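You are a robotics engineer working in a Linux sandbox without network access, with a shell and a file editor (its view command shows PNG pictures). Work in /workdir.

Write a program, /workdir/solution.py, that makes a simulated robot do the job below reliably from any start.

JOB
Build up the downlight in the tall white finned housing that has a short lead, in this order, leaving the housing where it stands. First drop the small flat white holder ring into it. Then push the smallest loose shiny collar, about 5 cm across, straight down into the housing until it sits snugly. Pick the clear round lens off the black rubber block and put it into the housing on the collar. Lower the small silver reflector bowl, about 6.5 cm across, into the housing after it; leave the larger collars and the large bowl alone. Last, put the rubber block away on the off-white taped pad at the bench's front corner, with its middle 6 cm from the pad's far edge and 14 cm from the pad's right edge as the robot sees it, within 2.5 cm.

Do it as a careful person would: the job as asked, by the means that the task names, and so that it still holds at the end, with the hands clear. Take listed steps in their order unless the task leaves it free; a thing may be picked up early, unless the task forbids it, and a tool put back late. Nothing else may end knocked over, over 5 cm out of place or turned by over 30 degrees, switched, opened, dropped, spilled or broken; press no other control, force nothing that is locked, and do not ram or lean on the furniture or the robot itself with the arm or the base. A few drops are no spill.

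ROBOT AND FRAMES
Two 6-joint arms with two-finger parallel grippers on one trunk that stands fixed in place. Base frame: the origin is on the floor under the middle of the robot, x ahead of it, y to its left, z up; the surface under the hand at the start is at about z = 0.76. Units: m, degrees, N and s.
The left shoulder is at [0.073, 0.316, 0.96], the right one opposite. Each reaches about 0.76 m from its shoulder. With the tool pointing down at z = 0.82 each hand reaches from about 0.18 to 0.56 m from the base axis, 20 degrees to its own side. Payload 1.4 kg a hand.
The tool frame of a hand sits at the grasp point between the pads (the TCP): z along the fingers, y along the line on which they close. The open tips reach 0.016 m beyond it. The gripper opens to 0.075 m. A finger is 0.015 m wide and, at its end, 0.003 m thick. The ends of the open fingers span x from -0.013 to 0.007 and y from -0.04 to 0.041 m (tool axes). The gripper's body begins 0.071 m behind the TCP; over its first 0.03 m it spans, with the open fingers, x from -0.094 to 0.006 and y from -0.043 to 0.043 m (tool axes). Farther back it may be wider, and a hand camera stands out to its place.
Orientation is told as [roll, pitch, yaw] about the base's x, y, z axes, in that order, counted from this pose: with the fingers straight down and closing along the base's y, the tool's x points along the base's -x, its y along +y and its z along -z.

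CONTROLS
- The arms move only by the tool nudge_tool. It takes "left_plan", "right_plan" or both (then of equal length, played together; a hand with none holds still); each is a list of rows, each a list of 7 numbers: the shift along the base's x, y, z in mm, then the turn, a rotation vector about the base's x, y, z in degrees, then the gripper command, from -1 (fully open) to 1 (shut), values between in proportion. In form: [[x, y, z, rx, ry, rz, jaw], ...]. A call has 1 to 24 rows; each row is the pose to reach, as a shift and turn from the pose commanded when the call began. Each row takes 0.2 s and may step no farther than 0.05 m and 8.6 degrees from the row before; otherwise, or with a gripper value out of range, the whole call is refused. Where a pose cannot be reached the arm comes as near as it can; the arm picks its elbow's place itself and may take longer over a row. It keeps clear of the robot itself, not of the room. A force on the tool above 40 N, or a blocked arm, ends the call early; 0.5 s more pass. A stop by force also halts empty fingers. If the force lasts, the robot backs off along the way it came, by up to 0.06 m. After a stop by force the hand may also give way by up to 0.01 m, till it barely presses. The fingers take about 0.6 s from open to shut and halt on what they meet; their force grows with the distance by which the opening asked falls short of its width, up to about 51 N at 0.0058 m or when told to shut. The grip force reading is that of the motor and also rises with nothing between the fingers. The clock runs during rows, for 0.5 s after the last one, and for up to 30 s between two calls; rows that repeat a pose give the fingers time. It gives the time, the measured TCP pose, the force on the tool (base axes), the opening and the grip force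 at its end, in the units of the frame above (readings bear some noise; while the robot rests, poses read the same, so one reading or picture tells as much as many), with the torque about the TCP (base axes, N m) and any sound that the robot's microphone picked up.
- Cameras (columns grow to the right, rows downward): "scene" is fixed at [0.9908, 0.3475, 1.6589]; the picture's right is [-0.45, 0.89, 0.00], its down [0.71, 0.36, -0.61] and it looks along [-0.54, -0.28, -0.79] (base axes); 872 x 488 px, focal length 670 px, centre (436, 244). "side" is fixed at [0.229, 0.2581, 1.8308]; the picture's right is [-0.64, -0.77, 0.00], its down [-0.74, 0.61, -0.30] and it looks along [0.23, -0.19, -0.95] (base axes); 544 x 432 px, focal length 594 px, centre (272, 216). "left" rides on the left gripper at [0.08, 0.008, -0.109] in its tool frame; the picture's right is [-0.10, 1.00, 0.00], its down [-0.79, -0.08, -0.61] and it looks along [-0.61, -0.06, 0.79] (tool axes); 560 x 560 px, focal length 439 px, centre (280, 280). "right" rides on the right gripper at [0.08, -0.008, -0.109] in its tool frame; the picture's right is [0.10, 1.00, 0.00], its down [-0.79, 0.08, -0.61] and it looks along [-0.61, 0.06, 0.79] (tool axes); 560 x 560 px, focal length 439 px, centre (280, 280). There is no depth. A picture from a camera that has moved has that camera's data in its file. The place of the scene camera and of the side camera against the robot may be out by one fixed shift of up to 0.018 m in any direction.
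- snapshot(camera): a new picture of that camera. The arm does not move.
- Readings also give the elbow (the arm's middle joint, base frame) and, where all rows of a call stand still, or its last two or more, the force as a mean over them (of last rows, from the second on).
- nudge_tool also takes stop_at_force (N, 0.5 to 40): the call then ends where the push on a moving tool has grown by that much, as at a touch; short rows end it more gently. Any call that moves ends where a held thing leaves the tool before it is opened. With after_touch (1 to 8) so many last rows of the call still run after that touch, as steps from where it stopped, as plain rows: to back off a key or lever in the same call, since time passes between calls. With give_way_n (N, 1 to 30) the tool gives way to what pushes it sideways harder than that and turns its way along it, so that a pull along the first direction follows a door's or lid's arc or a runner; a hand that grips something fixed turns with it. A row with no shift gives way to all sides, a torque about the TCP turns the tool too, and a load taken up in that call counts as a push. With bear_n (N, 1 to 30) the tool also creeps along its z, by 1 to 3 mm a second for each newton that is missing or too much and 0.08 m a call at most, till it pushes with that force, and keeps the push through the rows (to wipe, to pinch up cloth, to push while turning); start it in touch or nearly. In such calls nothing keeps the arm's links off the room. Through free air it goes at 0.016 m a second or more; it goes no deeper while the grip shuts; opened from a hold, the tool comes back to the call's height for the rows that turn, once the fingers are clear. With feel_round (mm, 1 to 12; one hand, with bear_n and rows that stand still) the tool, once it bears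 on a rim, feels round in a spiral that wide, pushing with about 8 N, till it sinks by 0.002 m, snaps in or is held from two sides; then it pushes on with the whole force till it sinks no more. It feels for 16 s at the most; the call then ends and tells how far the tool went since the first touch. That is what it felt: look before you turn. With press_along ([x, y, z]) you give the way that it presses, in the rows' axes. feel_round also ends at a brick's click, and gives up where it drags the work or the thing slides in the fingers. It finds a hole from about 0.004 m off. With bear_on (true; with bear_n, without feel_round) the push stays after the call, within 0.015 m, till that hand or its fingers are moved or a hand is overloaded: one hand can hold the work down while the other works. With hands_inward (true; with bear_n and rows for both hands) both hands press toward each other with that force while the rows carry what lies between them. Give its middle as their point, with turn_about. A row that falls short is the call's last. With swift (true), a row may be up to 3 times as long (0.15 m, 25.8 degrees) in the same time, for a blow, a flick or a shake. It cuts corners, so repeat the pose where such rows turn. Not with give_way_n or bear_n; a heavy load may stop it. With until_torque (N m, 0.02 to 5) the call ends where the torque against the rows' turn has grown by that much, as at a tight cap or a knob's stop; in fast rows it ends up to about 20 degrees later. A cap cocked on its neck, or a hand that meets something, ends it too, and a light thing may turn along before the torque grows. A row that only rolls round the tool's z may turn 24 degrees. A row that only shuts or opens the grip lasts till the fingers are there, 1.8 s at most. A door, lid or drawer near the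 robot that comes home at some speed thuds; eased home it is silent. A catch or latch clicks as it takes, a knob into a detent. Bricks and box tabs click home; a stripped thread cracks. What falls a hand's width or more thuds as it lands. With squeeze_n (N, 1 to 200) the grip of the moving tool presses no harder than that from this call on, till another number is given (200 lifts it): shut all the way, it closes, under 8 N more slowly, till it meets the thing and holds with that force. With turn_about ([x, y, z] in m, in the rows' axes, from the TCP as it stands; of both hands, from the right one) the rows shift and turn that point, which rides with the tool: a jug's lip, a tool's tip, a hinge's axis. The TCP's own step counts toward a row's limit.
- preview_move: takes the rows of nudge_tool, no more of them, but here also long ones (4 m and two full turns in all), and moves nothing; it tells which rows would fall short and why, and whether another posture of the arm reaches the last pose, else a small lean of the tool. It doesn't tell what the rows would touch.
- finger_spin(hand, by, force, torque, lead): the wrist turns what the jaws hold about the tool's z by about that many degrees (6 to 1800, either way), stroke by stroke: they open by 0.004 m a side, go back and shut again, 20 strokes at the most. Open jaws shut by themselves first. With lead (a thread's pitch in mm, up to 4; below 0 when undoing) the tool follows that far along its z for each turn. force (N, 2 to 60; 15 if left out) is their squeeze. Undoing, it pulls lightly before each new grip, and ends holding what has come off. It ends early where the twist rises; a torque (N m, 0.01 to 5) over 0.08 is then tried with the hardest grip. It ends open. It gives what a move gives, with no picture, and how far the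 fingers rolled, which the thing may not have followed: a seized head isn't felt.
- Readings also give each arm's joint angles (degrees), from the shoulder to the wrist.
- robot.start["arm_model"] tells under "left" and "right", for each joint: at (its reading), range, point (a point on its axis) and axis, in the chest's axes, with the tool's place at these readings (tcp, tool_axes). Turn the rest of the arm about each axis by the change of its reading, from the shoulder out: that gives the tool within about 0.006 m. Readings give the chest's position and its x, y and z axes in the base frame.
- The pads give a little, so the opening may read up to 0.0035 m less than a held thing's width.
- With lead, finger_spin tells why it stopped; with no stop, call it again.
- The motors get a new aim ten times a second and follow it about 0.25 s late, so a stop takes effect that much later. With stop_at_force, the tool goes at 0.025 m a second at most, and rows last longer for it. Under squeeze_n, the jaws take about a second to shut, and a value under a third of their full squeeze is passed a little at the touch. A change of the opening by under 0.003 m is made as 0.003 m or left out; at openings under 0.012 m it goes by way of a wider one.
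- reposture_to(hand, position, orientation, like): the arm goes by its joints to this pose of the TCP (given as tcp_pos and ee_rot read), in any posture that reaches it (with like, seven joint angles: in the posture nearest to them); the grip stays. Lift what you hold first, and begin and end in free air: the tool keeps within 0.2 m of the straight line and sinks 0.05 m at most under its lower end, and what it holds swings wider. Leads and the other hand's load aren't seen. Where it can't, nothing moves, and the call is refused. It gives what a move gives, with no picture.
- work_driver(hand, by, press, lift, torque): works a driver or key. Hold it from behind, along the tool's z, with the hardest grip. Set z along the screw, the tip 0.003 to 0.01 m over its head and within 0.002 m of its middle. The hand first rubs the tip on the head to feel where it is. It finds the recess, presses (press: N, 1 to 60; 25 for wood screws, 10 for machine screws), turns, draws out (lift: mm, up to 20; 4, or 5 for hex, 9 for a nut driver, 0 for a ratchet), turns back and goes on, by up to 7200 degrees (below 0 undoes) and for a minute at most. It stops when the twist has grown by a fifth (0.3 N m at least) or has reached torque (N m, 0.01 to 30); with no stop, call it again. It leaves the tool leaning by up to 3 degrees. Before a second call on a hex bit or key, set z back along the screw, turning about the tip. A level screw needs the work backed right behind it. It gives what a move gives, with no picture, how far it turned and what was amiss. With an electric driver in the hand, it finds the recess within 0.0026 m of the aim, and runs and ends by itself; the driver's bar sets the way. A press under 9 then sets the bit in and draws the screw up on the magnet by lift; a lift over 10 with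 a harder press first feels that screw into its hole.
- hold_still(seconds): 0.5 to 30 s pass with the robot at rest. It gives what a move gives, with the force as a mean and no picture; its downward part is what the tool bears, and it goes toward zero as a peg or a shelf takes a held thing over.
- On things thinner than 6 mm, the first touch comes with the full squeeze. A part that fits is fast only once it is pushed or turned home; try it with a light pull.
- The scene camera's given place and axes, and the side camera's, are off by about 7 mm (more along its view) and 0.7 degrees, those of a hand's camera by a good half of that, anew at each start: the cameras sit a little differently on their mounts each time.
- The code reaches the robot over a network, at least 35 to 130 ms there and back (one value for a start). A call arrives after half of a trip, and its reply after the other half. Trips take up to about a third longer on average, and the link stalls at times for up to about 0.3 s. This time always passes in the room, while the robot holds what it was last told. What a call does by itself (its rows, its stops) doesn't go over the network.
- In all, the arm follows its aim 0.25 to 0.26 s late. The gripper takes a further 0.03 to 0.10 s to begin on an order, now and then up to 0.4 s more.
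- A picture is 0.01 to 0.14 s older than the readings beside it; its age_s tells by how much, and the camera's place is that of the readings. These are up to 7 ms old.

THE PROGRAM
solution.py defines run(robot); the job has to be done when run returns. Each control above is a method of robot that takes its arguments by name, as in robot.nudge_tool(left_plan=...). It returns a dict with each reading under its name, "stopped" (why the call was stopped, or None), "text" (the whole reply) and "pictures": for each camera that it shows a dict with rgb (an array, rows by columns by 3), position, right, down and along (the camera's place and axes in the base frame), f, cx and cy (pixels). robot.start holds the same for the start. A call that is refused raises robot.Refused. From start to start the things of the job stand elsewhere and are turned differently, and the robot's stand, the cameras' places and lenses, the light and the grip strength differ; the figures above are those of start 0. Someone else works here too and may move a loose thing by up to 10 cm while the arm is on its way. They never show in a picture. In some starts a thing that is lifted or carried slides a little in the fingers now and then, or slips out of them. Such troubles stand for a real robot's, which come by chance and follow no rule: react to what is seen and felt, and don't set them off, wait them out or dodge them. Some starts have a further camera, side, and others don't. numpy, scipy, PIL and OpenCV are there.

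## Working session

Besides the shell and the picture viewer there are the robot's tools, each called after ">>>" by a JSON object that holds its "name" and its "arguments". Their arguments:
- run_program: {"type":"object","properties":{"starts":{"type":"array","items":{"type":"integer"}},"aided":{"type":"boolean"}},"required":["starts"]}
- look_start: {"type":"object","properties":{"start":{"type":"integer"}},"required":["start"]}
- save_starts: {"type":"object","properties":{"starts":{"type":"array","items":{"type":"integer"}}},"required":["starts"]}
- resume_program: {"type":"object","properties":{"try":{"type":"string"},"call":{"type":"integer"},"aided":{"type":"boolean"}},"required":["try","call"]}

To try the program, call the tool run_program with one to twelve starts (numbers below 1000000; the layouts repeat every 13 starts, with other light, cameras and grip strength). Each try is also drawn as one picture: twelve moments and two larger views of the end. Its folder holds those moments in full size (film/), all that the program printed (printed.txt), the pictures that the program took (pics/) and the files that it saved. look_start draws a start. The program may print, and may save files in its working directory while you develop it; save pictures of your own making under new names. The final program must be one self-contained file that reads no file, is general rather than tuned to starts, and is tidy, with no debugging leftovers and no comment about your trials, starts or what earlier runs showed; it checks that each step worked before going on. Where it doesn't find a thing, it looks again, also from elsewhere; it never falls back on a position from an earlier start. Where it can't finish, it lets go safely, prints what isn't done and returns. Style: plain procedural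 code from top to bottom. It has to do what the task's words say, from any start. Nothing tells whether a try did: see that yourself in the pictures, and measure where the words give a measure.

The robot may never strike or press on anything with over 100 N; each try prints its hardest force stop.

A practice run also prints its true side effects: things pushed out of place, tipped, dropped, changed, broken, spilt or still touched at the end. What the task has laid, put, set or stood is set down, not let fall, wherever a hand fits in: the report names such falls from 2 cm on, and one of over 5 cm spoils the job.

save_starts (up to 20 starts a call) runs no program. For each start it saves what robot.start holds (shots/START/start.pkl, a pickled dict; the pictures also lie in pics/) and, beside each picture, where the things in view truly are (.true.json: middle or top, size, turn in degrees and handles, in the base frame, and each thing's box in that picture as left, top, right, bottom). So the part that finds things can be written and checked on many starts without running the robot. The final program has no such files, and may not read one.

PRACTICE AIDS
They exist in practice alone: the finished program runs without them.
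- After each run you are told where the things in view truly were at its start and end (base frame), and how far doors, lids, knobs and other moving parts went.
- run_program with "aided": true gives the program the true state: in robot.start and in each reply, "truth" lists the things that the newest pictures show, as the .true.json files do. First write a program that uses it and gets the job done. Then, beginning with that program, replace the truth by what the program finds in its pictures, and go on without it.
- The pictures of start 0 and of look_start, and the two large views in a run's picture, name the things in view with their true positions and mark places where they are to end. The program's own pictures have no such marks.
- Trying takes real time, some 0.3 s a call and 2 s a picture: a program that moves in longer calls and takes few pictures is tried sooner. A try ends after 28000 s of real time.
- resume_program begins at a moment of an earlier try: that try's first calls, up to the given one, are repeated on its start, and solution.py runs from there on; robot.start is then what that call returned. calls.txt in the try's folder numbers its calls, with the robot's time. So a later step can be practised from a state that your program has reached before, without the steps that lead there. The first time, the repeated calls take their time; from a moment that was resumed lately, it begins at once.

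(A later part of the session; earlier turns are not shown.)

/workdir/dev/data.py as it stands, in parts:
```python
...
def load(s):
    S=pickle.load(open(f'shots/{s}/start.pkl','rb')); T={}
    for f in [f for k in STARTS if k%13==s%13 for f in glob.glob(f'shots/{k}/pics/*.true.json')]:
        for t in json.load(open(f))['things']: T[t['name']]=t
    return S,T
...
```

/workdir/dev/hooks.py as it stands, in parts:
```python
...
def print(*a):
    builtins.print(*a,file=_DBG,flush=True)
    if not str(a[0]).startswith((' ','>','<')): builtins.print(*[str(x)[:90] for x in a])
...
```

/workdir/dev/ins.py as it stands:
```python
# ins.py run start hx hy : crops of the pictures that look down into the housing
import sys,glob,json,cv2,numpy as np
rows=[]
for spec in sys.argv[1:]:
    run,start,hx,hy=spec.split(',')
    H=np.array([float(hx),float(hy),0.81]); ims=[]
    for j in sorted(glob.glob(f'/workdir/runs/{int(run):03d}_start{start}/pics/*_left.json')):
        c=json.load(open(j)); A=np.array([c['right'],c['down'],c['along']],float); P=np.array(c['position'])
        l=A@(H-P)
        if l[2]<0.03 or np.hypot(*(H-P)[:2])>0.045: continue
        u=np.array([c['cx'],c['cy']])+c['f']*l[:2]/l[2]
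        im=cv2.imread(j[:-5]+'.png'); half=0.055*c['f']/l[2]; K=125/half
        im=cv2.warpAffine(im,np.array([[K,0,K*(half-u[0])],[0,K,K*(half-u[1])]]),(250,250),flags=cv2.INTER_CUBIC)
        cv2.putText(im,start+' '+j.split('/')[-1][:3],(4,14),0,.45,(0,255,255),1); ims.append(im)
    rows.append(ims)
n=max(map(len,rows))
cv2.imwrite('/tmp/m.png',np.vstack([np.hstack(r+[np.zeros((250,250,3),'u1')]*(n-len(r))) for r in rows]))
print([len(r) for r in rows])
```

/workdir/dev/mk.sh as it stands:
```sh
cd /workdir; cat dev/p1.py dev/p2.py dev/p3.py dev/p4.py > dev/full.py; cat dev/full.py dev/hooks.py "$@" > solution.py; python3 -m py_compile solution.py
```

View /tmp/m.png

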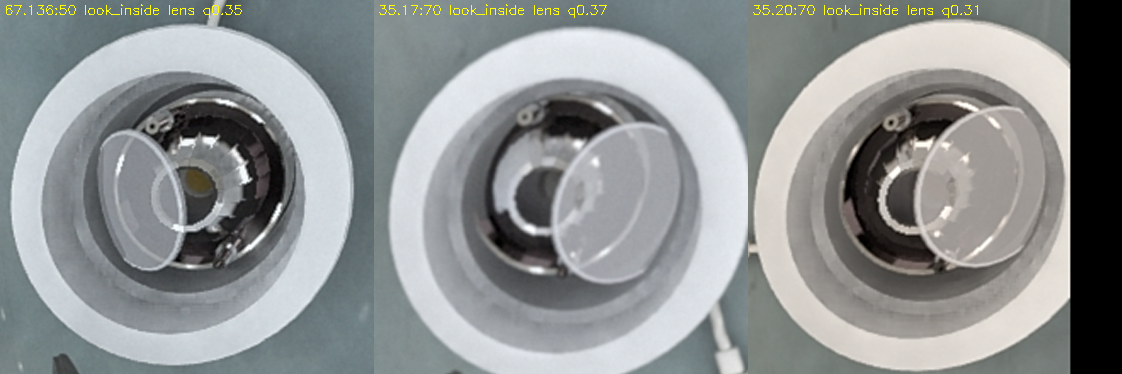

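```bash
cd /workdir; cat runs/069_start1002/pics/050_left.json; echo; python3 - <<'E'
import glob,json,numpy as np
for j in sorted(glob.glob('/workdir/runs/069_start1002/pics/*_left.json')):
    c=json.load(open(j)); print(j[-13:-10],np.round(np.array(c['position'])-[.547,.088,.81],3),end=' | ')
E
```

```text
{"position": [0.5432, 0.0295, 1.04], "right": [-0.9413, 0.1828, -0.2837], "down": [0.0009, 0.8419, 0.5396], "along": [0.3376, 0.5077, -0.7927], "f": 438.8, "cx": 280.0, "cy": 280.0, "age_s": 0.108}
000 [-0.408  0.419  0.32 ] | 008 [-0.168  0.085  0.246] | 009 [-0.168  0.085  0.246] | 016 [-0.139  0.257  0.199] | 021 [-0.098  0.258  0.076] | 023 [-0.099  0.259  0.053] | 028 [-0.102  0.258  0.054] | 036 [-0.108  0.053  0.12 ] | 038 [-0.107  0.053  0.11 ] | 040 [-0.108  0.053  0.083] | 042 [-0.108  0.053  0.08 ] | 050 [-0.004 -0.058  0.23 ] | 056 [-0.271  0.026  0.251] | 061 [-0.274  0.034  0.094] | 064 [-0.273  0.035  0.075] | 069 [-0.275  0.037  0.064] | 076 [-0.111  0.056  0.126] | 078 [-0.11   0.055  0.118] | 080 [-0.111  0.056  0.096] | 089 [-0.014 -0.057  0.226] | 095 [-0.107  0.054  0.112] | 097 [-0.111  0.057  0.089] | 112 [-0.01  -0.055  0.234] | 118 [-0.106  0.056  0.116] | 120 [-0.107  0.054  0.09 ] | 132 [-0.012 -0.057  0.23 ] | 137 [-0.302  0.114  0.252] | 138 [-0.302  0.114  0.251] | 143 [-0.33   0.062  0.098] | 145 [-0.325  0.06   0.074] | 150 [-0.326  0.061  0.078] | 157 [-0.105  0.052  0.117] | 159 [-0.105  0.053  0.107] | 161 [-0.105  0.053  0.085] | 163 [-0.105  0.053  0.083] | 165 [-0.104  0.053  0.082] | 175 [-0.012 -0.055  0.234] | 180 [-0.276  0.184  0.25 ] | 185 [-0.291  0.182  0.098] | 188 [-0.284  0.182  0.073] | 193 [-0.284  0.184  0.072] | 199 [-0.119  0.06   0.115] | 201 [-0.12   0.06   0.107] | 203 [-0.119  0.06   0.107] | 222 [-0.011 -0.058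  0.233] | 230 [-0.3    0.112  0.249] | 234 [-0.336  0.058  0.079] | 240 [-0.334  0.061  0.06 ] | 244 [-0.334  0.064  0.054] | 253 [-0.208 -0.179  0.074] | 
```

```bash
cd /workdir; sed -i 's/np.hypot(\*(H-P)\[:2\])>0.045/np.hypot(*(H-P)[:2])>0.085 or P[2]<0.99/' dev/ins.py; rm -f /tmp/m.png; python3 dev/ins.py 69,1004,0.467,0.103 69,1002,0.547,0.088 69,1005,0.626,0.158
```

```text
[5, 6, 6]
```

View /tmp/m.png

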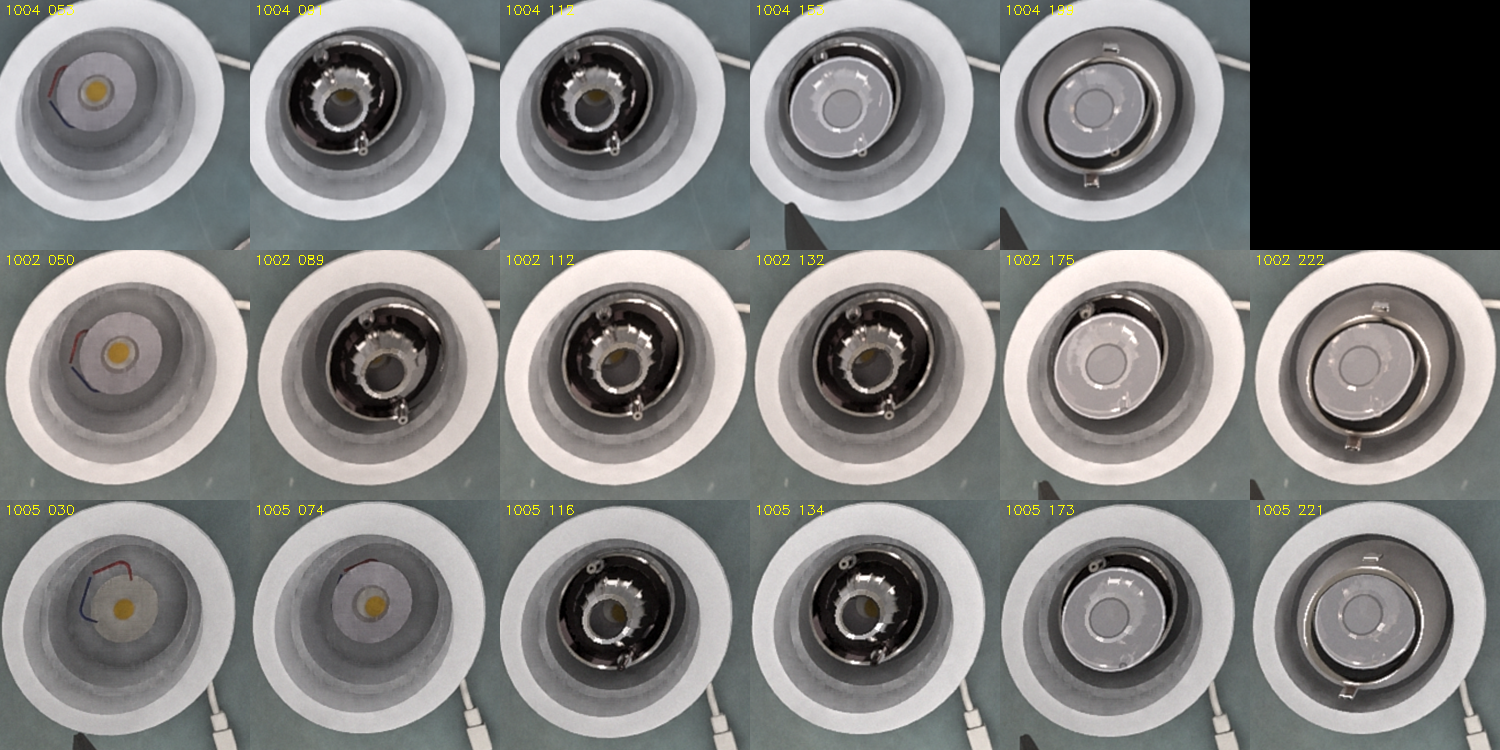

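```bash
cd /workdir; for k in 1 2 3 4; do cp dev/p$k.py dev/p${k}_v11.py; done; cp dev/full.py dev/final_v11.py; sh dev/mk.sh
```

```text
(no output)
```

>>> {"name": "run_program", "arguments": {"starts": [1002], "aided": true}}

```text
start 1002: the program ran to its end; ended at 209 s after 237 calls; force stops 0; side effects: none; picture: runs/070_start1002/film.png
truly, at the start (base frame, m): holder ring middle [0.569, 0.35, 0.762], turned 107.0 degrees; downlight housing middle [0.547, 0.088, 0.794], turned -76.0 degrees; reflector collar middle [0.36, 0.04, 0.774], turned -90.0 degrees; first housing mouth top [0.547, 0.088, 0.775], turned -68.0 degrees; lens middle [0.34, 0.14, 0.785], turned -90.0 degrees; reflector middle [0.38, 0.24, 0.776], turned -90.0 degrees; rubber block middle [0.34, 0.14, 0.772], turned -90.0 degrees; taped work pad top [0.334, -0.182, 0.762], turned -90.0 degrees; right torque collar middle [0.325, -0.305, 0.971], turned to 60.0 degrees (shut 0.0, open 200.0); electric screwdriver middle [0.326, -0.305, 1.085], turned -60.0 degrees; right driver bit middle [0.324, -0.305, 0.917], turned to -0.0 degrees (shut 0.0, open 360.0); right start lever middle [0.338, -0.326, 1.057], turned to -0.0 degrees (shut 0.0, open 4.0); tissue paper middle [0.264, -0.215, 0.762], its own corners [[0.224, -0.196, 0.762], [0.245, -0.255, 0.762], [0.303, -0.233, 0.762], [0.282, -0.175, 0.762]], 100% lying open; tissue paper middle [0.31, 0.356, 0.762], its own corners [[0.301, 0.353, 0.764], [0.306, 0.347, 0.76], [0.319, 0.358, 0.76], [0.313, 0.365, 0.76]], 100% lying open; small downlight housing middle [0.491, -0.169, 0.783], turned -90.0 degrees; large reflector collar middle [0.368, 0.702, 0.78], turned -22.0 degrees
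truly, at the end (base frame, m): downlight housing middle [0.546, 0.088, 0.794], turned -76.0 degrees; reflector collar middle [0.547, 0.089, 0.79], turned -70.0 degrees; first housing mouth top [0.546, 0.088, 0.775], turned -68.0 degrees; lens middle [0.547, 0.09, 0.805], turned -113.0 degrees; reflector middle [0.547, 0.088, 0.812], turned -102.0 degrees; rubber block middle [0.409, -0.206, 0.774], turned -146.0 degrees; taped work pad top [0.334, -0.182, 0.762], turned -90.0 degrees; electric screwdriver middle [0.326, -0.305, 1.085], turned -60.0 degrees; right start lever middle [0.338, -0.326, 1.057], turned to -0.0 degrees (shut 0.0, open 4.0); right torque collar middle [0.325, -0.305, 0.971], turned to 60.0 degrees (shut 0.0, open 200.0); right driver bit middle [0.324, -0.305, 0.917], turned to -0.0 degrees (shut 0.0, open 360.0); tissue paper middle [0.264, -0.215, 0.762], its own corners [[0.224, -0.196, 0.762], [0.245, -0.255, 0.762], [0.303, -0.233, 0.762], [0.282, -0.175, 0.762]], 100% lying open; tissue paper middle [0.31, 0.356, 0.762], its own corners [[0.301, 0.353, 0.764], [0.306, 0.347, 0.76], [0.319, 0.358, 0.76], [0.313, 0.365, 0.76]], 100% lying open; small downlight housing middle [0.491, -0.169, 0.783], turned -90.0 degrees; tape roll middle [0.449, -0.369, 0.786], turned -90.0 degrees
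truly, parts that move: right torque collar turns from 0 (shut) to 200 (open) degrees: 60 at the start, 60 to 60 on the way, 60 at the end; right driver bit turns from 0 (shut) to 360 (open) degrees: -0 at the start, -0 to -0 on the way, -0 at the end; right start lever turns from 0 (shut) to 4 (open) degrees: -0 at the start, -0 to -0 on the way, -0 at the end
done
calls 237 pics 72 real 297 s cpu 21
```

```bash
cd /workdir; sed -n 58,98p runs/069_start1002/calls.txt | tr '\n' ';'; cat > solution.py <<'E'
def run(robot):
    r = robot.snapshot(camera="left")
    r2 = robot.snapshot(camera="side")
    print("tcp", r["left_tcp_pos"], "gap", r["left_finger_gap"], "F", r["left_wrist_force"])
    for t in r2.get("truth", []):
        if t["name"] in ("holder ring", "reflector collar", "downlight housing"):
            print(t["name"], t["centre"], t.get("tilt"), t.get("foot_top_z"))
E
python3 - <<'E'
import cv2,numpy as np
ims=[]
for n in ('069','076','078','080','095','097'):
    im=cv2.imread(f'/workdir/runs/069_start1002/pics/{n}_left.png')[130:520,80:480].copy(); cv2.putText(im,n,(4,16),0,.6,(0,255,255),1); ims.append(im)
cv2.imwrite('/tmp/m.png',np.vstack([np.hstack(ims[:3]),np.hstack(ims[3:])]))
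E
```

```text
58 49.5 s reposture_to;59 52.1 s nudge_tool;60 52.9 s reposture_to;61 53.0 s snapshot;62 54.0 s reposture_to;63 54.9 s reposture_to;64 55.9 s reposture_to;65 56.9 s reposture_to;66 57.8 s reposture_to;67 57.9 s snapshot;68 58.8 s reposture_to;69 58.9 s snapshot;70 59.8 s reposture_to;71 59.9 s snapshot;72 62.4 s nudge_tool;73 66.8 s nudge_tool;74 67.6 s reposture_to;75 68.5 s reposture_to;76 69.5 s reposture_to;77 70.7 s reposture_to;78 70.8 s snapshot;79 72.3 s nudge_tool;80 73.5 s reposture_to;81 74.6 s reposture_to;82 75.4 s reposture_to;83 75.5 s snapshot;84 76.5 s reposture_to;85 76.6 s snapshot;86 77.4 s reposture_to;87 78.2 s reposture_to;88 79.0 s reposture_to;89 79.8 s reposture_to;90 80.7 s reposture_to;91 81.5 s reposture_to;92 82.3 s reposture_to;93 83.2 s reposture_to;94 84.0 s reposture_to;95 84.9 s reposture_to;96 86.0 s reposture_to;97 87.2 s reposture_to;98 87.3 s snapshot;
```

View /tmp/m.png

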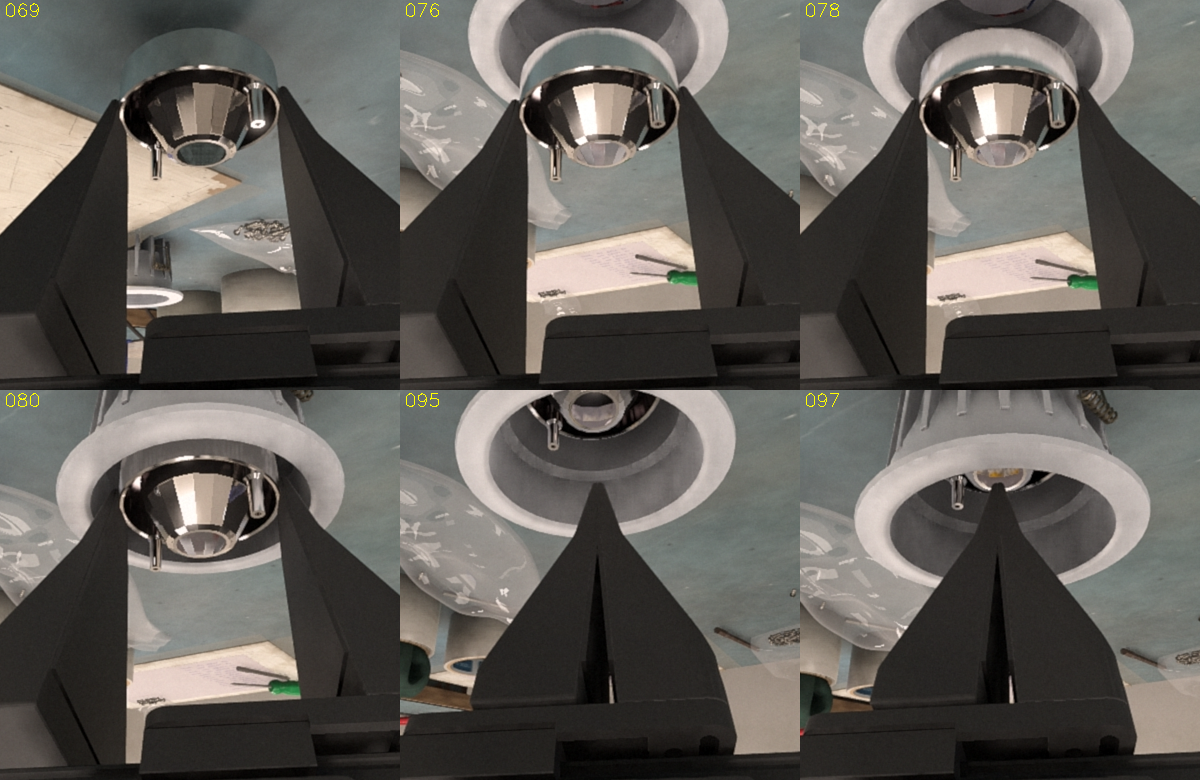

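>>> {"name": "resume_program", "arguments": {"try": "runs/069_start1002", "call": 71, "aided": true}}

```text
start 1002: the program crashed; ended at 60 s after 2 calls; force stops 0; side effects: reflector/cap is still touched; picture: runs/071_start1002/film.png
truly, at the start (base frame, m): holder ring middle [0.569, 0.35, 0.762], turned 107.0 degrees; downlight housing middle [0.547, 0.088, 0.794], turned -76.0 degrees; reflector collar middle [0.36, 0.04, 0.774], turned -90.0 degrees; first housing mouth top [0.547, 0.088, 0.775], turned -68.0 degrees; lens middle [0.34, 0.14, 0.785], turned -90.0 degrees; reflector middle [0.38, 0.24, 0.776], turned -90.0 degrees; rubber block middle [0.34, 0.14, 0.772], turned -90.0 degrees; taped work pad top [0.334, -0.182, 0.762], turned -90.0 degrees; right torque collar middle [0.325, -0.305, 0.971], turned to 60.0 degrees (shut 0.0, open 200.0); electric screwdriver middle [0.326, -0.305, 1.085], turned -60.0 degrees; right driver bit middle [0.324, -0.305, 0.917], turned to -0.0 degrees (shut 0.0, open 360.0); right start lever middle [0.338, -0.326, 1.057], turned to -0.0 degrees (shut 0.0, open 4.0); tissue paper middle [0.264, -0.215, 0.762], its own corners [[0.224, -0.196, 0.762], [0.245, -0.255, 0.762], [0.303, -0.233, 0.762], [0.282, -0.175, 0.762]], 100% lying open; tissue paper middle [0.31, 0.356, 0.762], its own corners [[0.301, 0.353, 0.764], [0.306, 0.347, 0.76], [0.319, 0.358, 0.76], [0.313, 0.365, 0.76]], 100% lying open; small downlight housing middle [0.491, -0.169, 0.783], turned -90.0 degrees; large reflector collar middle [0.368, 0.702, 0.78], turned -22.0 degrees
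truly, at the end (base frame, m): downlight housing middle [0.547, 0.088, 0.794], turned -76.0 degrees; reflector collar middle [0.544, 0.09, 0.823], turned -72.0 degrees; first housing mouth top [0.547, 0.088, 0.775], turned -68.0 degrees; lens middle [0.34, 0.14, 0.785], turned -90.0 degrees; reflector middle [0.38, 0.24, 0.776], turned -90.0 degrees; rubber block middle [0.34, 0.14, 0.772], turned -90.0 degrees; taped work pad top [0.334, -0.182, 0.762], turned -90.0 degrees; downlight lead middle [0.498, 0.078, 0.764]; lead connector middle [0.46, 0.086, 0.763], turned -106.0 degrees; screw middle [0.565, -0.063, 0.762], turned 106.0 degrees; screw middle [0.54, -0.065, 0.762], turned 105.0 degrees; screw middle [0.557, -0.063, 0.762], turned -78.0 degrees; screw middle [0.548, -0.067, 0.762], turned 100.0 degrees; screw middle [0.548, -0.066, 0.766], turned -80.0 degrees; screw middle [0.558, -0.067, 0.766], turned -58.0 degrees; screw middle [0.538, -0.07, 0.764], turned -65.0 degrees
truly, parts that move: right torque collar turns from 0 (shut) to 200 (open) degrees: 60 at the start, 60 to 60 on the way, 60 at the end; right driver bit turns from 0 (shut) to 360 (open) degrees: -0 at the start, -0 to -0 on the way, -0 at the end; right start lever turns from 0 (shut) to 4 (open) degrees: -0 at the start, -0 to -0 on the way, -0 at the end
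Traceback (most recent call last):
  File "solution.py", line 4, in run
    print("tcp", r["left_tcp_pos"], "gap", r["left_finger_gap"], "F", r["left_wrist_force"])
                 ~^^^^^^^^^^^^^^^^
KeyError: 'left_tcp_pos'
```

>>> {"name": "resume_program", "arguments": {"try": "runs/069_start1002", "call": 78, "aided": true}}

```text
start 1002: the program crashed; ended at 71 s after 2 calls; force stops 0; side effects: none; picture: runs/072_start1002/film.png
truly, at the start (base frame, m): holder ring middle [0.569, 0.35, 0.762], turned 107.0 degrees; downlight housing middle [0.547, 0.088, 0.794], turned -76.0 degrees; reflector collar middle [0.36, 0.04, 0.774], turned -90.0 degrees; first housing mouth top [0.547, 0.088, 0.775], turned -68.0 degrees; lens middle [0.34, 0.14, 0.785], turned -90.0 degrees; reflector middle [0.38, 0.24, 0.776], turned -90.0 degrees; rubber block middle [0.34, 0.14, 0.772], turned -90.0 degrees; taped work pad top [0.334, -0.182, 0.762], turned -90.0 degrees; right torque collar middle [0.325, -0.305, 0.971], turned to 60.0 degrees (shut 0.0, open 200.0); electric screwdriver middle [0.326, -0.305, 1.085], turned -60.0 degrees; right driver bit middle [0.324, -0.305, 0.917], turned to -0.0 degrees (shut 0.0, open 360.0); right start lever middle [0.338, -0.326, 1.057], turned to -0.0 degrees (shut 0.0, open 4.0); tissue paper middle [0.264, -0.215, 0.762], its own corners [[0.224, -0.196, 0.762], [0.245, -0.255, 0.762], [0.303, -0.233, 0.762], [0.282, -0.175, 0.762]], 100% lying open; tissue paper middle [0.31, 0.356, 0.762], its own corners [[0.301, 0.353, 0.764], [0.306, 0.347, 0.76], [0.319, 0.358, 0.76], [0.313, 0.365, 0.76]], 100% lying open; small downlight housing middle [0.491, -0.169, 0.783], turned -90.0 degrees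; large reflector collar middle [0.368, 0.702, 0.78], turned -22.0 degrees
truly, at the end (base frame, m): holder ring middle [0.547, 0.088, 0.778], turned 75.0 degrees; downlight housing middle [0.547, 0.088, 0.794], turned -76.0 degrees; reflector collar middle [0.542, 0.091, 0.792], turned -72.0 degrees; first housing mouth top [0.547, 0.088, 0.775], turned -68.0 degrees; lens middle [0.34, 0.14, 0.785], turned -90.0 degrees; reflector middle [0.38, 0.24, 0.776], turned -90.0 degrees; rubber block middle [0.34, 0.14, 0.772], turned -90.0 degrees; taped work pad top [0.334, -0.182, 0.762], turned -90.0 degrees; downlight lead middle [0.498, 0.078, 0.764]; electric screwdriver middle [0.326, -0.305, 1.085], turned -60.0 degrees; lead connector middle [0.46, 0.086, 0.763], turned -106.0 degrees; right start lever middle [0.338, -0.326, 1.057], turned to -0.0 degrees (shut 0.0, open 4.0); screw bag middle [0.622, -0.061, 0.784]; right torque collar middle [0.325, -0.305, 0.971], turned to 60.0 degrees (shut 0.0, open 200.0); right driver bit middle [0.324, -0.305, 0.917], turned to -0.0 degrees (shut 0.0, open 360.0); small downlight housing middle [0.491, -0.169, 0.783], turned -90.0 degrees
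truly, parts that move: right torque collar turns from 0 (shut) to 200 (open) degrees: 60 at the start, 60 to 60 on the way, 60 at the end; right driver bit turns from 0 (shut) to 360 (open) degrees: -0 at the start, -0 to -0 on the way, -0 at the end; right start lever turns from 0 (shut) to 4 (open) degrees: -0 at the start, -0 to -0 on the way, -0 at the end
Traceback (most recent call last):
  File "solution.py", line 4, in run
    print("tcp", r["left_tcp_pos"], "gap", r["left_finger_gap"], "F", r["left_wrist_force"])
                 ~^^^^^^^^^^^^^^^^
KeyError: 'left_tcp_pos'
```

```bash
cd /workdir; sh dev/mk.sh; grep -l "^> centre_collar" runs/*/dbg.txt | tr '\n' ' '; echo; cat dev/sm.sh; for r in 63 67 68 70; do sh dev/sm.sh $r | cut -c1-88; done
```

```text
runs/043_start20/dbg.txt runs/063_start109/dbg.txt runs/063_start124/dbg.txt 
# one line a start: how each part came to lie
for d in /workdir/runs/$(printf %03d $1)_start*; do echo "$(basename $d) $(for p in ring collar lens reflector; do grep -A6 "release $p" $d/dbg.txt | grep -B3 -m1 'XXXX' ; grep -B1 -A3 "release $p" $d/dbg.txt | grep -o "TRUE \[('$p[^)]*), ('housing', [^]]*\]" | tail -2 | python3 -c "
import sys,re
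o=[]
for l in sys.stdin:
    n=[float(x) for x in re.findall(r'-?\d+\.?\d*',l)]
    o.append('(%.0f,%.0f z%.0f t%d)'%((n[0]-n[6])*1e3,(n[1]-n[7])*1e3,n[4]*1e3,n[3]))
print('$p'[:3],'>'.join(o),end=' ')"; done) pokes $(grep -c '> sink_close' $d/dbg.txt)"; done
063_start109 rin  col (-5,-3 z816 t2)>(-7,1 z776 t4) len (4,0 z806 t1)>(4,0 z804 t4) ref
063_start111 rin (1,0 z802 t2)>(1,0 z776 t0) col (2,0 z811 t2)>(3,0 z776 t0) len (4,-1 z
063_start117 rin (0,1 z801 t5)>(0,1 z776 t0) col (0,1 z806 t1)>(1,2 z776 t0) len (2,3 z8
063_start118 rin (0,0 z795 t2)>(1,0 z776 t0) col (0,0 z806 t1)>(1,0 z776 t0) len (1,0 z8
063_start119 rin  col  len  ref   pokes 0
063_start120 rin (1,0 z802 t1)>(1,-1 z776 t0) col (1,-1 z809 t2)>(1,-2 z776 t0) len (5,-
063_start123 rin (1,-2 z807 t1)>(1,-2 z776 t0) col (3,-2 z805 t2)>(1,0 z776 t0) len (4,-
063_start124 rin (-5,3 z810 t2)>(-5,3 z776 t0) col (-6,5 z808 t3)>(-2,4 z776 t0) len (0,
067_start125 rin (0,0 z805 t0)>(-1,0 z776 t0) col (-1,2 z811 t0)>(-1,2 z776 t0) len (1,2
067_start128 rin (2,0 z804 t3)>(1,0 z776 t0) col (0,0 z808 t3)>(0,-1 z776 t0) len (-1,0 
067_start129 rin (2,0 z800 t3)>(3,0 z776 t0) col (2,0 z805 t0)>(2,0 z776 t0) len (2,0 z8
067_start130 rin (2,-1 z799 t6)>(2,0 z776 t0) col (1,0 z806 t1)>(3,0 z776 t0) len (2,-1 
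067_start132 rin (-1,2 z803 t2)>(-1,2 z776 t0) col (-2,3 z811 t2)>(-3,3 z776 t0) len (-2
067_start133 rin (0,2 z803 t3)>(0,2 z776 t0) col (0,1 z813 t2)>(1,1 z776 t0) len (4,1 z8
067_start134 rin (-5,2 z804 t2)>(-5,1 z776 t0) col (-7,2 z806 t3)>(-4,2 z776 t0) len (-2
067_start135 rin (1,1 z806 t3)>(1,0 z776 t0) col (0,0 z806 t1)>(0,1 z776 t0) len (2,1 z8
067_start136 rin (-1,0 z804 t2)>(0,-1 z776 t0) col (0,0 z805 t1)>(-1,1 z776 t0) len (4,0
067_start137 rin (-2,0 z802 t2)>(0,0 z776 t1) col (-2,2 z814 t0)>(-2,2 z776 t0) len (0,3
067_start138 rin (1,0 z802 t0)>(0,0 z776 t0) col (1,0 z811 t1)>(2,0 z776 t0) len (1,-1 z
067_start139 rin (0,0 z803 t2)>(-1,1 z776 t0) col (-1,2 z809 t1)>(0,3 z776 t0) len (0,2 
068_start136 rin (1,-1 z803 t1)>(0,-2 z776 t0) col (-2,-2 z814 t1)>(0,-1 z776 t0) len (-
068_start140 rin (1,0 z804 t1)>(1,1 z776 t0) col (0,1 z812 t0)>(2,1 z776 t0) len (4,0 z8
068_start143 rin (2,-1 z802 t1)>(2,-1 z776 t0) col (1,0 z808 t0)>(1,0 z776 t0) len (2,0 
068_start149 rin (0,0 z805 t2)>(1,-1 z776 t0) col (1,-1 z810 t2)>(1,-2 z776 t0) len (2,-
068_start150 rin (-1,0 z802 t2)>(1,0 z776 t0) col (0,1 z809 t1)>(0,1 z776 t0) len (-2,3 
068_start162 rin (0,0 z804 t1)>(1,0 z776 t0) col (0,0 z807 t2)>(1,1 z776 t0) len (2,1 z8
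070_start1002 rin (-1,0 z806 t1)>(-1,0 z776 t0) col (-3,1 z810 t1)>(0,1 z776 t0) len (1,
```

```bash
cd /workdir; for x in "43 20" "63 109" "63 124"; do echo "== $x"; set -- $x; awk '/release collar/{c=1} c&&/> build_in .*lens/{exit} c{print}' runs/$(printf %03d $1)_start$2/dbg.txt | grep -v "<travel\|<rise\|rise<\|confirm housing\|look_inside housing" | sed 's/^ *//; s/  */ /g; s/\[ /[/g; s/ H \[[0-9 -]*\] t0//; s/ err .*//; s/ gap \([0-9.]*\/\)/ \1/' | cut -c1-150 | head -48; done
```

```text
== 43 20
release collar top [598.4 28.4 847. ] off [-0.7 0.3 19.6]
TRUE [('collar', [0.602, 0.031, 0.824], 2, [0.808, 0.839]), ('housing', [0.597, 0.033, 0.794], 0, [0.76, 0.828])]
. 82 gap>55.2 tip [598.5 26.6 827.2] F [7.1 -3.3 0.2] 55.5/0 col-H [5 -2] bot 775 t4
TRUE [('collar', [0.602, 0.031, 0.792], 4, [0.775, 0.808]), ('housing', [0.597, 0.033, 0.794], 0, [0.76, 0.828])]
. 83 gap>0.0 tip [598.8 25.5 829.5] F [-3.2 1.2 -1.1] 0.0/21 col-H [5 -2] bot 775 t4
> look_inside ['collar'] t=69.2 call=84
[32] look_inside collar [600.9 27.6 813.5] d [6.3 -1.6 1.8] tilt [0.3 3.7] q 0.79
[33] look_inside ring [606.3 31.4 786.4] d [11.8 2.4 -0.4] tilt [-0. 1.4] q 0.51
< tip [627.1 35.7 940.6] gap 0.0 F [-9. 2.2 -1.8] [6.3 -1.6 0. ]
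> centre_collar [] t=71.5 call=87
. 88 gap>0.0 tip [627.3 36. 940.9] F [-5.3 1.9 -2.2] 0.0/20 col-H [5 -2] bot 775 t4
. 92 move<reach_in tip [600.7 26.7 819.3] F [-2.8 1.9 1.9] 0.0/20 col-H [5 -2] bot 775 t4
. 93 trim<settle tip [600.3 26.9 817.2] F [-7.4 3.6 -0.4] 0.0/21 col-H [5 -2] bot 775 t4
. 94 trim<settle tip [604.9 25.6 817.9] F [6.7 -3.9 -2. ] 0.0/20 col-H [5 -2] bot 775 t4
. 95 trim<settle tip [602.3 24.7 817.6] F [7.8 -3.9 -0.8] 0.0/20 col-H [5 -2] bot 775 t4
. 97 trim<settle tip [601.9 25. 815.6] F [-4.3 2.2 1.6] 0.0/20 col-H [5 -2] bot 775 t4
. 98 centre_collar<g tip [599.5 26.8 810.9] F [2. -0.9 5.5] 0.0/21 col-H [5 -2] bot 775 t4
. 99 trim<centre_collar tip [598.7 25.9 810.9] F [-0.3 -0.5 5.3] 0.0/21 col-H [5 -2] bot 775 t4
. 100 trim<centre_collar tip [597.6 26.3 810.5] F [-1.1 -1.1 6.2] 0.0/20 col-H [4 -1] bot 775 t4
. 101 trim<centre_collar tip [594.7 27.3 810.2] F [-3.5 1.7 4.5] 0.0/21 col-H [1 -1] bot 775 t4
. 102 centre_collar<g tip [596.3 27.4 812.9] F [1.6 -1. 1. ] 0.0/20 col-H [1 -1] bot 775 t4
> look_inside ['collar'] t=84.9 call=103
[37] look_inside collar [597.2 28.3 814.7] d [2.4 -0.3 1.8] tilt [0.6 4.1] q 0.72
[38] look_inside ring [601.3 32. 790.9] d [6.5 3.6 3. ] tilt [0.7 -0.6] q 0.39
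< tip [626.4 33.9 930.1] gap 0.0 F [14. -5. 1.9] [2.4 -0.3 0. ]
> press_collar [] t=87.2 call=106
. 107 gap>0.0 tip [626.6 34.6 929.9] F [6. -2.1 0.4] 0.0/20 col-H [1 -1] bot 775 t4
. 111 move<reach_in tip [599.3 26.9 821.5] F [-7.9 4.8 1.4] 0.0/21 col-H [1 -1] bot 775 t4
. 112 trim<settle tip [597.1 29.6 816.5] F [-11.5 4.8 1. ] 0.0/20 col-H [1 -1] bot 775 t4
. 113 trim<settle tip [599.3 25.5 821.4] F [2.9 -1.2 -1.1] 0.0/21 col-H [1 -1] bot 775 t4
. 114 trim<settle tip [597.3 29.3 818.4] F [-0.9 -0.7 2. ] 0.0/20 col-H [1 -1] bot 775 t4
. 116 trim<settle tip [598.7 29.8 812.7] F [-8.3 4.1 1.2] 0.0/21 col-H [1 -1] bot 775 t4
. 117 press_collar<g tip [597.1 29. 810.5] F [-4.1 2.2 5.8] 0.0/20 col-H [1 -1] bot 775 t4
. 118 press_collar<g tip [595.8 28.8 807.9] F [-0.3 0.2 13.2] 0.0/20 col-H [1 -1] bot 775 t4
. 119 press_collar<g tip [593.8 29. 805.4] F [2.1 -2. 19.5] 0.0/20 col-H [1 -1] bot 775 t4
. 120 press_collar<g tip [598.2 28.9 812. ] F [-12.4 6.7 0.2] 0.0/20 col-H [1 -1] bot 775 t4
< tip [597.2 31.6 843.1] gap 0.0 F [7.7 -3.8 -2.2] None
> look_inside ['collar'] t=99.9 call=121
[42] look_inside collar [596.6 28.6 811.7] d [1.5 0.1 -0.6] tilt [0.5 -0.5] q 0.73
[43] look_inside ring [601.8 32.1 789.3] d [6.8 3.7 2. ] tilt [0.1 -0.2] q 0.38
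< tip [626.9 37. 926.5] gap 0.0 F [-7.2 1.7 -3.5] [1.5 0.1 -0. ]
== 63 109
release collar top [592.9 127.1 849.5] off [1. -1.2 20.5]
TRUE [('collar', [0.593, 0.128, 0.831], 2, [0.816, 0.846]), ('housing', [0.598, 0.131, 0.794], 0, [0.76, 0.828])]
. 92 gap>55.2 tip [591.2 128.8 826.3] F [0.1 0.4 -0.7] 55.0/0 col-H [-7 1] bot 776 t4
TRUE [('collar', [0.591, 0.132, 0.792], 4, [0.776, 0.808]), ('housing', [0.598, 0.131, 0.794], 0, [0.76, 0.828])]
. 93 gap>0.0 tip [591.1 128.5 827.9] F [-1.9 0.7 0.3] 0.0/32 col-H [-7 1] bot 776 t4
> look_inside ['collar'] t=88.2 call=94
[30] look_inside collar [588.6 132.1 816.3] d [-7.3 1.3 5.4] tilt [-2.9 -1.2] q 0.60
[31] look_inside ring [589.6 135.7 803.3] d [-6.3 4.8 17.4] tilt [1.7 -0.2] q 0.56
< tip [633.1 140.6 919.4] gap 0.0 F [14.2 -2.3 2.6] [-7.3 1.3 0. ]
> centre_collar [] t=90.6 call=97
. 98 gap>0.0 tip [633.1 140.9 919.1] F [7.1 -2.1 1.2] 0.0/32 col-H [-7 1] bot 776 t4
. 102 move<reach_in tip [589.6 132.2 814.1] F [13.5 -3.3 -0.5] 0.0/31 col-H [-7 1] bot 776 t4
. 104 trim<settle tip [590.1 128.8 810.3] F [0.5 0.4 2. ] 0.0/32 col-H [-7 1] bot 776 t4
. 105 centre_collar<g tip [589.3 129.7 807.4] F [6.3 -2.7 8. ] 0.0/31 col-H [-7 1] bot 776 t4
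. 106 trim<centre_collar tip [589.3 129.6 807.2] F [-1.5 0.9 7. ] 0.0/31 col-H [-7 1] bot 776 t4
. 107 trim<centre_collar tip [590.1 130.6 807.3] F [1.6 -0.4 7.9] 0.0/31 col-H [-7 1] bot 776 t4
. 108 trim<centre_collar tip [590.5 131. 807.3] F [0.8 -1. 8.1] 0.0/31 col-H [-6 1] bot 776 t4
. 109 trim<centre_collar tip [591.2 129.7 807.3] F [-5. 0.9 5.6] 0.0/32 col-H [-5 1] bot 776 t4
. 110 trim<centre_collar tip [599.3 127.1 807.7] F [-7.7 2.1 6. ] 0.0/31 col-H [2 0] bot 776 t4
. 111 centre_collar<g tip [599.9 126.9 809.8] F [5.3 -2.3 1. ] 0.0/32 col-H [3 0] bot 776 t4
> look_inside ['collar'] t=104.0 call=112
[35] look_inside collar [598.2 131.4 807.3] d [2.7 1.2 -2.7] tilt [-0. -0.5] q 0.66
[36] look_inside ring [598.3 134.1 801.4] d [3. 3.9 16.3] tilt [1.6 -0.5] q 0.51
< tip [635.8 137.3 920.2] gap 0.0 F [4.9 -0.9 1.6] [2.7 1.2 -0. ]
> press_collar [] t=106.4 call=115
. 116 gap>0.0 tip [635.7 137.6 919.9] F [1.6 0.1 0.5] 0.0/31 col-H [3 0] bot 776 t4
. 120 move<reach_in tip [602.2 128.6 821.6] F [-7.8 1.9 1.8] 0.0/32 col-H [3 0] bot 776 t4
. 121 trim<settle tip [599.5 133. 813.5] F [-2. 1.1 0.9] 0.0/31 col-H [3 0] bot 776 t4
. 122 trim<settle tip [598.2 130.9 814.7] F [13.1 -3.9 -1.9] 0.0/32 col-H [3 0] bot 776 t4
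. 123 trim<settle tip [601. 130.4 815.7] F [13. -4.2 -1. ] 0.0/32 col-H [3 0] bot 776 t4
. 125 trim<settle tip [601.6 133.4 814.5] F [-4.6 1.2 2.5] 0.0/32 col-H [3 0] bot 776 t4
. 126 trim<settle tip [600.5 131.6 813.2] F [-4. 1. 0.7] 0.0/31 col-H [3 0] bot 776 t4
. 127 press_collar<g tip [598. 132.7 807.2] F [-3.3 1.2 6. ] 0.0/31 col-H [3 0] bot 776 t4
. 128 press_collar<g tip [597.2 132.4 804.6] F [2.3 -1.2 13.2] 0.0/31 col-H [3 0] bot 776 t4
. 129 press_collar<g tip [595.2 132.5 802.7] F [1.6 -0.4 17.8] 0.0/32 col-H [3 0] bot 775 t4
. 130 press_collar<g tip [597.6 131.4 807.9] F [-12.8 4.2 0.5] 0.0/32 col-H [3 0] bot 776 t4
< tip [596.5 132. 846.1] gap 0.0 F [-4.8 1.5 -3.6] None
> look_inside ['collar'] t=120.7 call=131
[40] look_inside collar [598. 131.2 809.9] d [2.7 0.7 -1.2] tilt [-0.3 -0.5] q 0.67
[41] look_inside ring [598.8 134.7 799.2] d [3.6 4.3 13.1] tilt [1.4 -0.1] q 0.39
< tip [635.5 141.1 924.7] gap 0.0 F [11.5 -2.3 2.1] [2.7 0.7 -0. ]
== 63 124
release collar top [591.6 34.6 846.3] off [-2.4 1.9 20. ]
TRUE [('collar', [0.591, 0.038, 0.824], 3, [0.808, 0.84]), ('housing', [0.597, 0.033, 0.794], 0, [0.76, 0.828])]
. 77 gap>55.2 tip [594.6 32.9 826.4] F [8.5 -4. 0.2] 54.9/0 col-H [-2 4] bot 776 t0
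TRUE [('collar', [0.595, 0.037, 0.79], 0, [0.776, 0.804]), ('housing', [0.597, 0.033, 0.794], 0, [0.76, 0.828])]
. 78 gap>0.0 tip [595. 33.1 829.9] F [-0.1 -0.3 -0.9] 0.0/0 col-H [-2 4] bot 776 t0
> look_inside ['collar'] t=74.0 call=79
[26] look_inside collar [589.1 36.3 813.8] d [-2.6 5.4 1.4] tilt [-2.5 -0.9] q 0.62
[27] look_inside ring [593.2 38.9 788.1] d [2. 7.6 0.7] tilt [-1. -0.4] q 0.35
< tip [624.5 37.3 927. ] gap 0.0 F [2.4 -1.3 -0.9] [-2.6 5.4 0. ]
> centre_collar [] t=76.5 call=82
. 83 gap>0.0 tip [624.5 37.4 927. ] F [7. -2.4 0.1] 0.0/0 col-H [-2 4] bot 776 t0
. 87 move<reach_in tip [594.5 33.5 819.9] F [0.3 -1.3 2.3] 0.0/0 col-H [-2 4] bot 776 t0
. 88 trim<settle tip [592.6 33. 817.7] F [-5.7 1.4 0.8] 0.0/0 col-H [-2 4] bot 776 t0
. 90 trim<settle tip [592.5 35.3 813.3] F [-6. 3.3 0.2] 0.0/0 col-H [-2 4] bot 776 t0
. 91 centre_collar<g tip [590.8 35.8 809. ] F [8.4 -4.3 7.4] 0.0/0 col-H [-2 4] bot 776 t0
. 92 trim<centre_collar tip [589.8 34. 808.6] F [1.6 -1.1 7.2] 0.0/0 col-H [-2 4] bot 776 t0
. 93 trim<centre_collar tip [589.5 32.8 808.7] F [4.8 -1.4 7.3] 0.0/0 col-H [-2 4] bot 776 t0
. 94 trim<centre_collar tip [590. 34. 808.6] F [6.6 -3.4 7.1] 0.0/0 col-H [-2 4] bot 776 t0
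. 95 trim<centre_collar tip [589.8 33.6 808.4] F [-5.5 3.1 5.2] 0.0/0 col-H [-2 4] bot 776 t0
. 96 trim<centre_collar tip [590.2 34.1 808.6] F [-1.4 1.2 6.7] 0.0/0 col-H [-2 4] bot 776 t0
. 97 centre_collar<g tip [590.9 34.7 810.8] F [0.6 0.7 1.7] 0.0/0 col-H [-2 4] bot 776 t0
> look_inside ['collar'] t=90.8 call=98
[31] look_inside collar [591.4 35. 813.6] d [-2.4 5.3 1.5] tilt [-3. -1.6] q 0.64
[32] look_inside ring [592.8 34.6 793.6] d [-0.9 4.8 6.6] tilt [-1.5 0.8] q 0.33
< tip [625.3 35.4 928.8] gap 0.0 F [-11.6 3.5 -4.6] [-2.4 5.3 0. ]
> centre_collar [] t=93.3 call=101
. 102 gap>0.0 tip [626.8 36.4 933.5] F [-2.2 1.2 -1.2] 0.0/0 col-H [-2 4] bot 776 t0
. 106 move<reach_in tip [593.3 33.5 817.9] F [9.8 -5.2 0.2] 0.0/0 col-H [-2 4] bot 776 t0
. 108 trim<settle tip [596.5 34.5 816.1] F [-4. 1.5 1.5] 0.0/0 col-H [-2 4] bot 776 t0
. 109 trim<settle tip [593.5 34.7 814.8] F [2.4 -2.4 1.3] 0.0/0 col-H [-2 4] bot 776 t0
. 110 centre_collar<g tip [588.3 34.5 808.6] F [-10.1 5.8 5. ] 0.0/0 col-H [-2 4] bot 776 t0
. 111 trim<centre_collar tip [588.9 35.3 808.6] F [-2. 1.2 6.8] 0.0/0 col-H [-2 4] bot 776 t0
. 112 trim<centre_collar tip [588.7 33.9 808.8] F [0.3 -0.8 7.3] 0.0/0 col-H [-2 4] bot 776 t0
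. 113 trim<centre_collar tip [588.5 32.9 808.8] F [2.7 -1.4 7.5] 0.0/0 col-H [-2 4] bot 776 t0
. 114 trim<centre_collar tip [588.5 33. 808.7] F [-2.1 1.8 8.1] 0.0/0 col-H [-2 4] bot 776 t0
. 115 trim<centre_collar tip [588.6 32.7 808.8] F [0.6 1.3 8. ] 0.0/0 col-H [-2 4] bot 776 t0
. 116 centre_collar<g tip [589.3 34.4 811.1] F [-3.5 1.1 -1.7] 0.0/0 col-H [-2 4] bot 776 t0
> look_inside ['collar'] t=108.0 call=117
[36] look_inside collar [591.2 33.8 811.1] d [-2.4 3.9 -0.6] tilt [2.6 -2.4] q 0.60
[37] look_inside ring [593.9 36.4 795.9] d [0.5 6.6 9.2] tilt [-0.5 -0. ] q 0.31
< tip [626.3 36.5 927.5] gap 0.0 F [-13.4 4.2 -3.7] [-2.4 3.9 -0. ]
> press_collar [] t=110.4 call=120
. 121 gap>0.0 tip [626.7 37. 928.1] F [-7.9 2.5 -1.8] 0.0/0 col-H [-2 4] bot 776 t0
. 125 move<reach_in tip [591.4 32.3 817.7] F [2.2 -0.8 -1.1] 0.0/0 col-H [-2 4] bot 776 t0
. 126 trim<settle tip [593.8 30.6 819.3] F [7.6 -3.4 -0.1] 0.0/0 col-H [-2 4] bot 776 t0
. 128 trim<settle tip [593. 31.2 813.9] F [-3.3 2.2 1. ] 0.0/0 col-H [-2 4] bot 776 t0
. 129 press_collar<g tip [590.2 32.4 808.9] F [-0.9 0.3 8.3] 0.0/0 col-H [-2 4] bot 776 t0
. 130 press_collar<g tip [588.3 31.4 806.5] F [5.2 -3. 14.3] 0.0/0 col-H [-2 4] bot 776 t0
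```

```bash
cd /workdir; ls -t dev/*.py | head -40 | tr '\n' ' '; echo; grep -l "resume\|arm_model" dev/*.py | tr '\n' ' '; echo; f=$(grep -L "^import cv2" $(grep -l "^def run" dev/*.py) | xargs ls -t | head -4); echo $f; for x in $f; do case $x in *p4*|*hooks*) ;; *) echo "## $x"; head -50 $x;; esac; done
```

```text
dev/full.py dev/final_v11.py dev/p4_v11.py dev/p3_v11.py dev/p2_v11.py dev/p1_v11.py dev/ins.py dev/p4.py dev/p1.py dev/t35.py dev/t34.py dev/t33.py dev/t32.py dev/p3.py dev/t31.py dev/x21.py dev/hooks.py dev/p4_v10.py dev/p3_v10.py dev/p2_v10.py dev/p1_v10.py dev/x20.py dev/t30.py dev/x19.py dev/x18.py dev/t27.py dev/x17.py dev/t26.py dev/x16.py dev/t25.py dev/t24.py dev/p4_v9.py dev/p3_v9.py dev/p2_v9.py dev/p1_v9.py dev/t23.py dev/t22.py dev/x15.py dev/p4_v8.py dev/p3_v8.py 
dev/core.py dev/core_old.py dev/e4.py dev/final_v11.py dev/full.py dev/p2.py dev/p2_v10.py dev/p2_v11.py dev/p2_v2.py dev/p2_v3.py dev/p2_v4.py dev/p2_v5.py dev/p2_v6.py dev/p2_v7.py dev/p2_v8.py dev/p2_v9.py dev/t16.py dev/x10.py dev/x12.py dev/x13.py dev/x14.py dev/x15.py dev/x16.py dev/x17.py dev/x18.py dev/x19.py dev/x9.py dev/xr.py 
dev/p4_v11.py dev/p4.py dev/hooks.py dev/p4_v10.py
```

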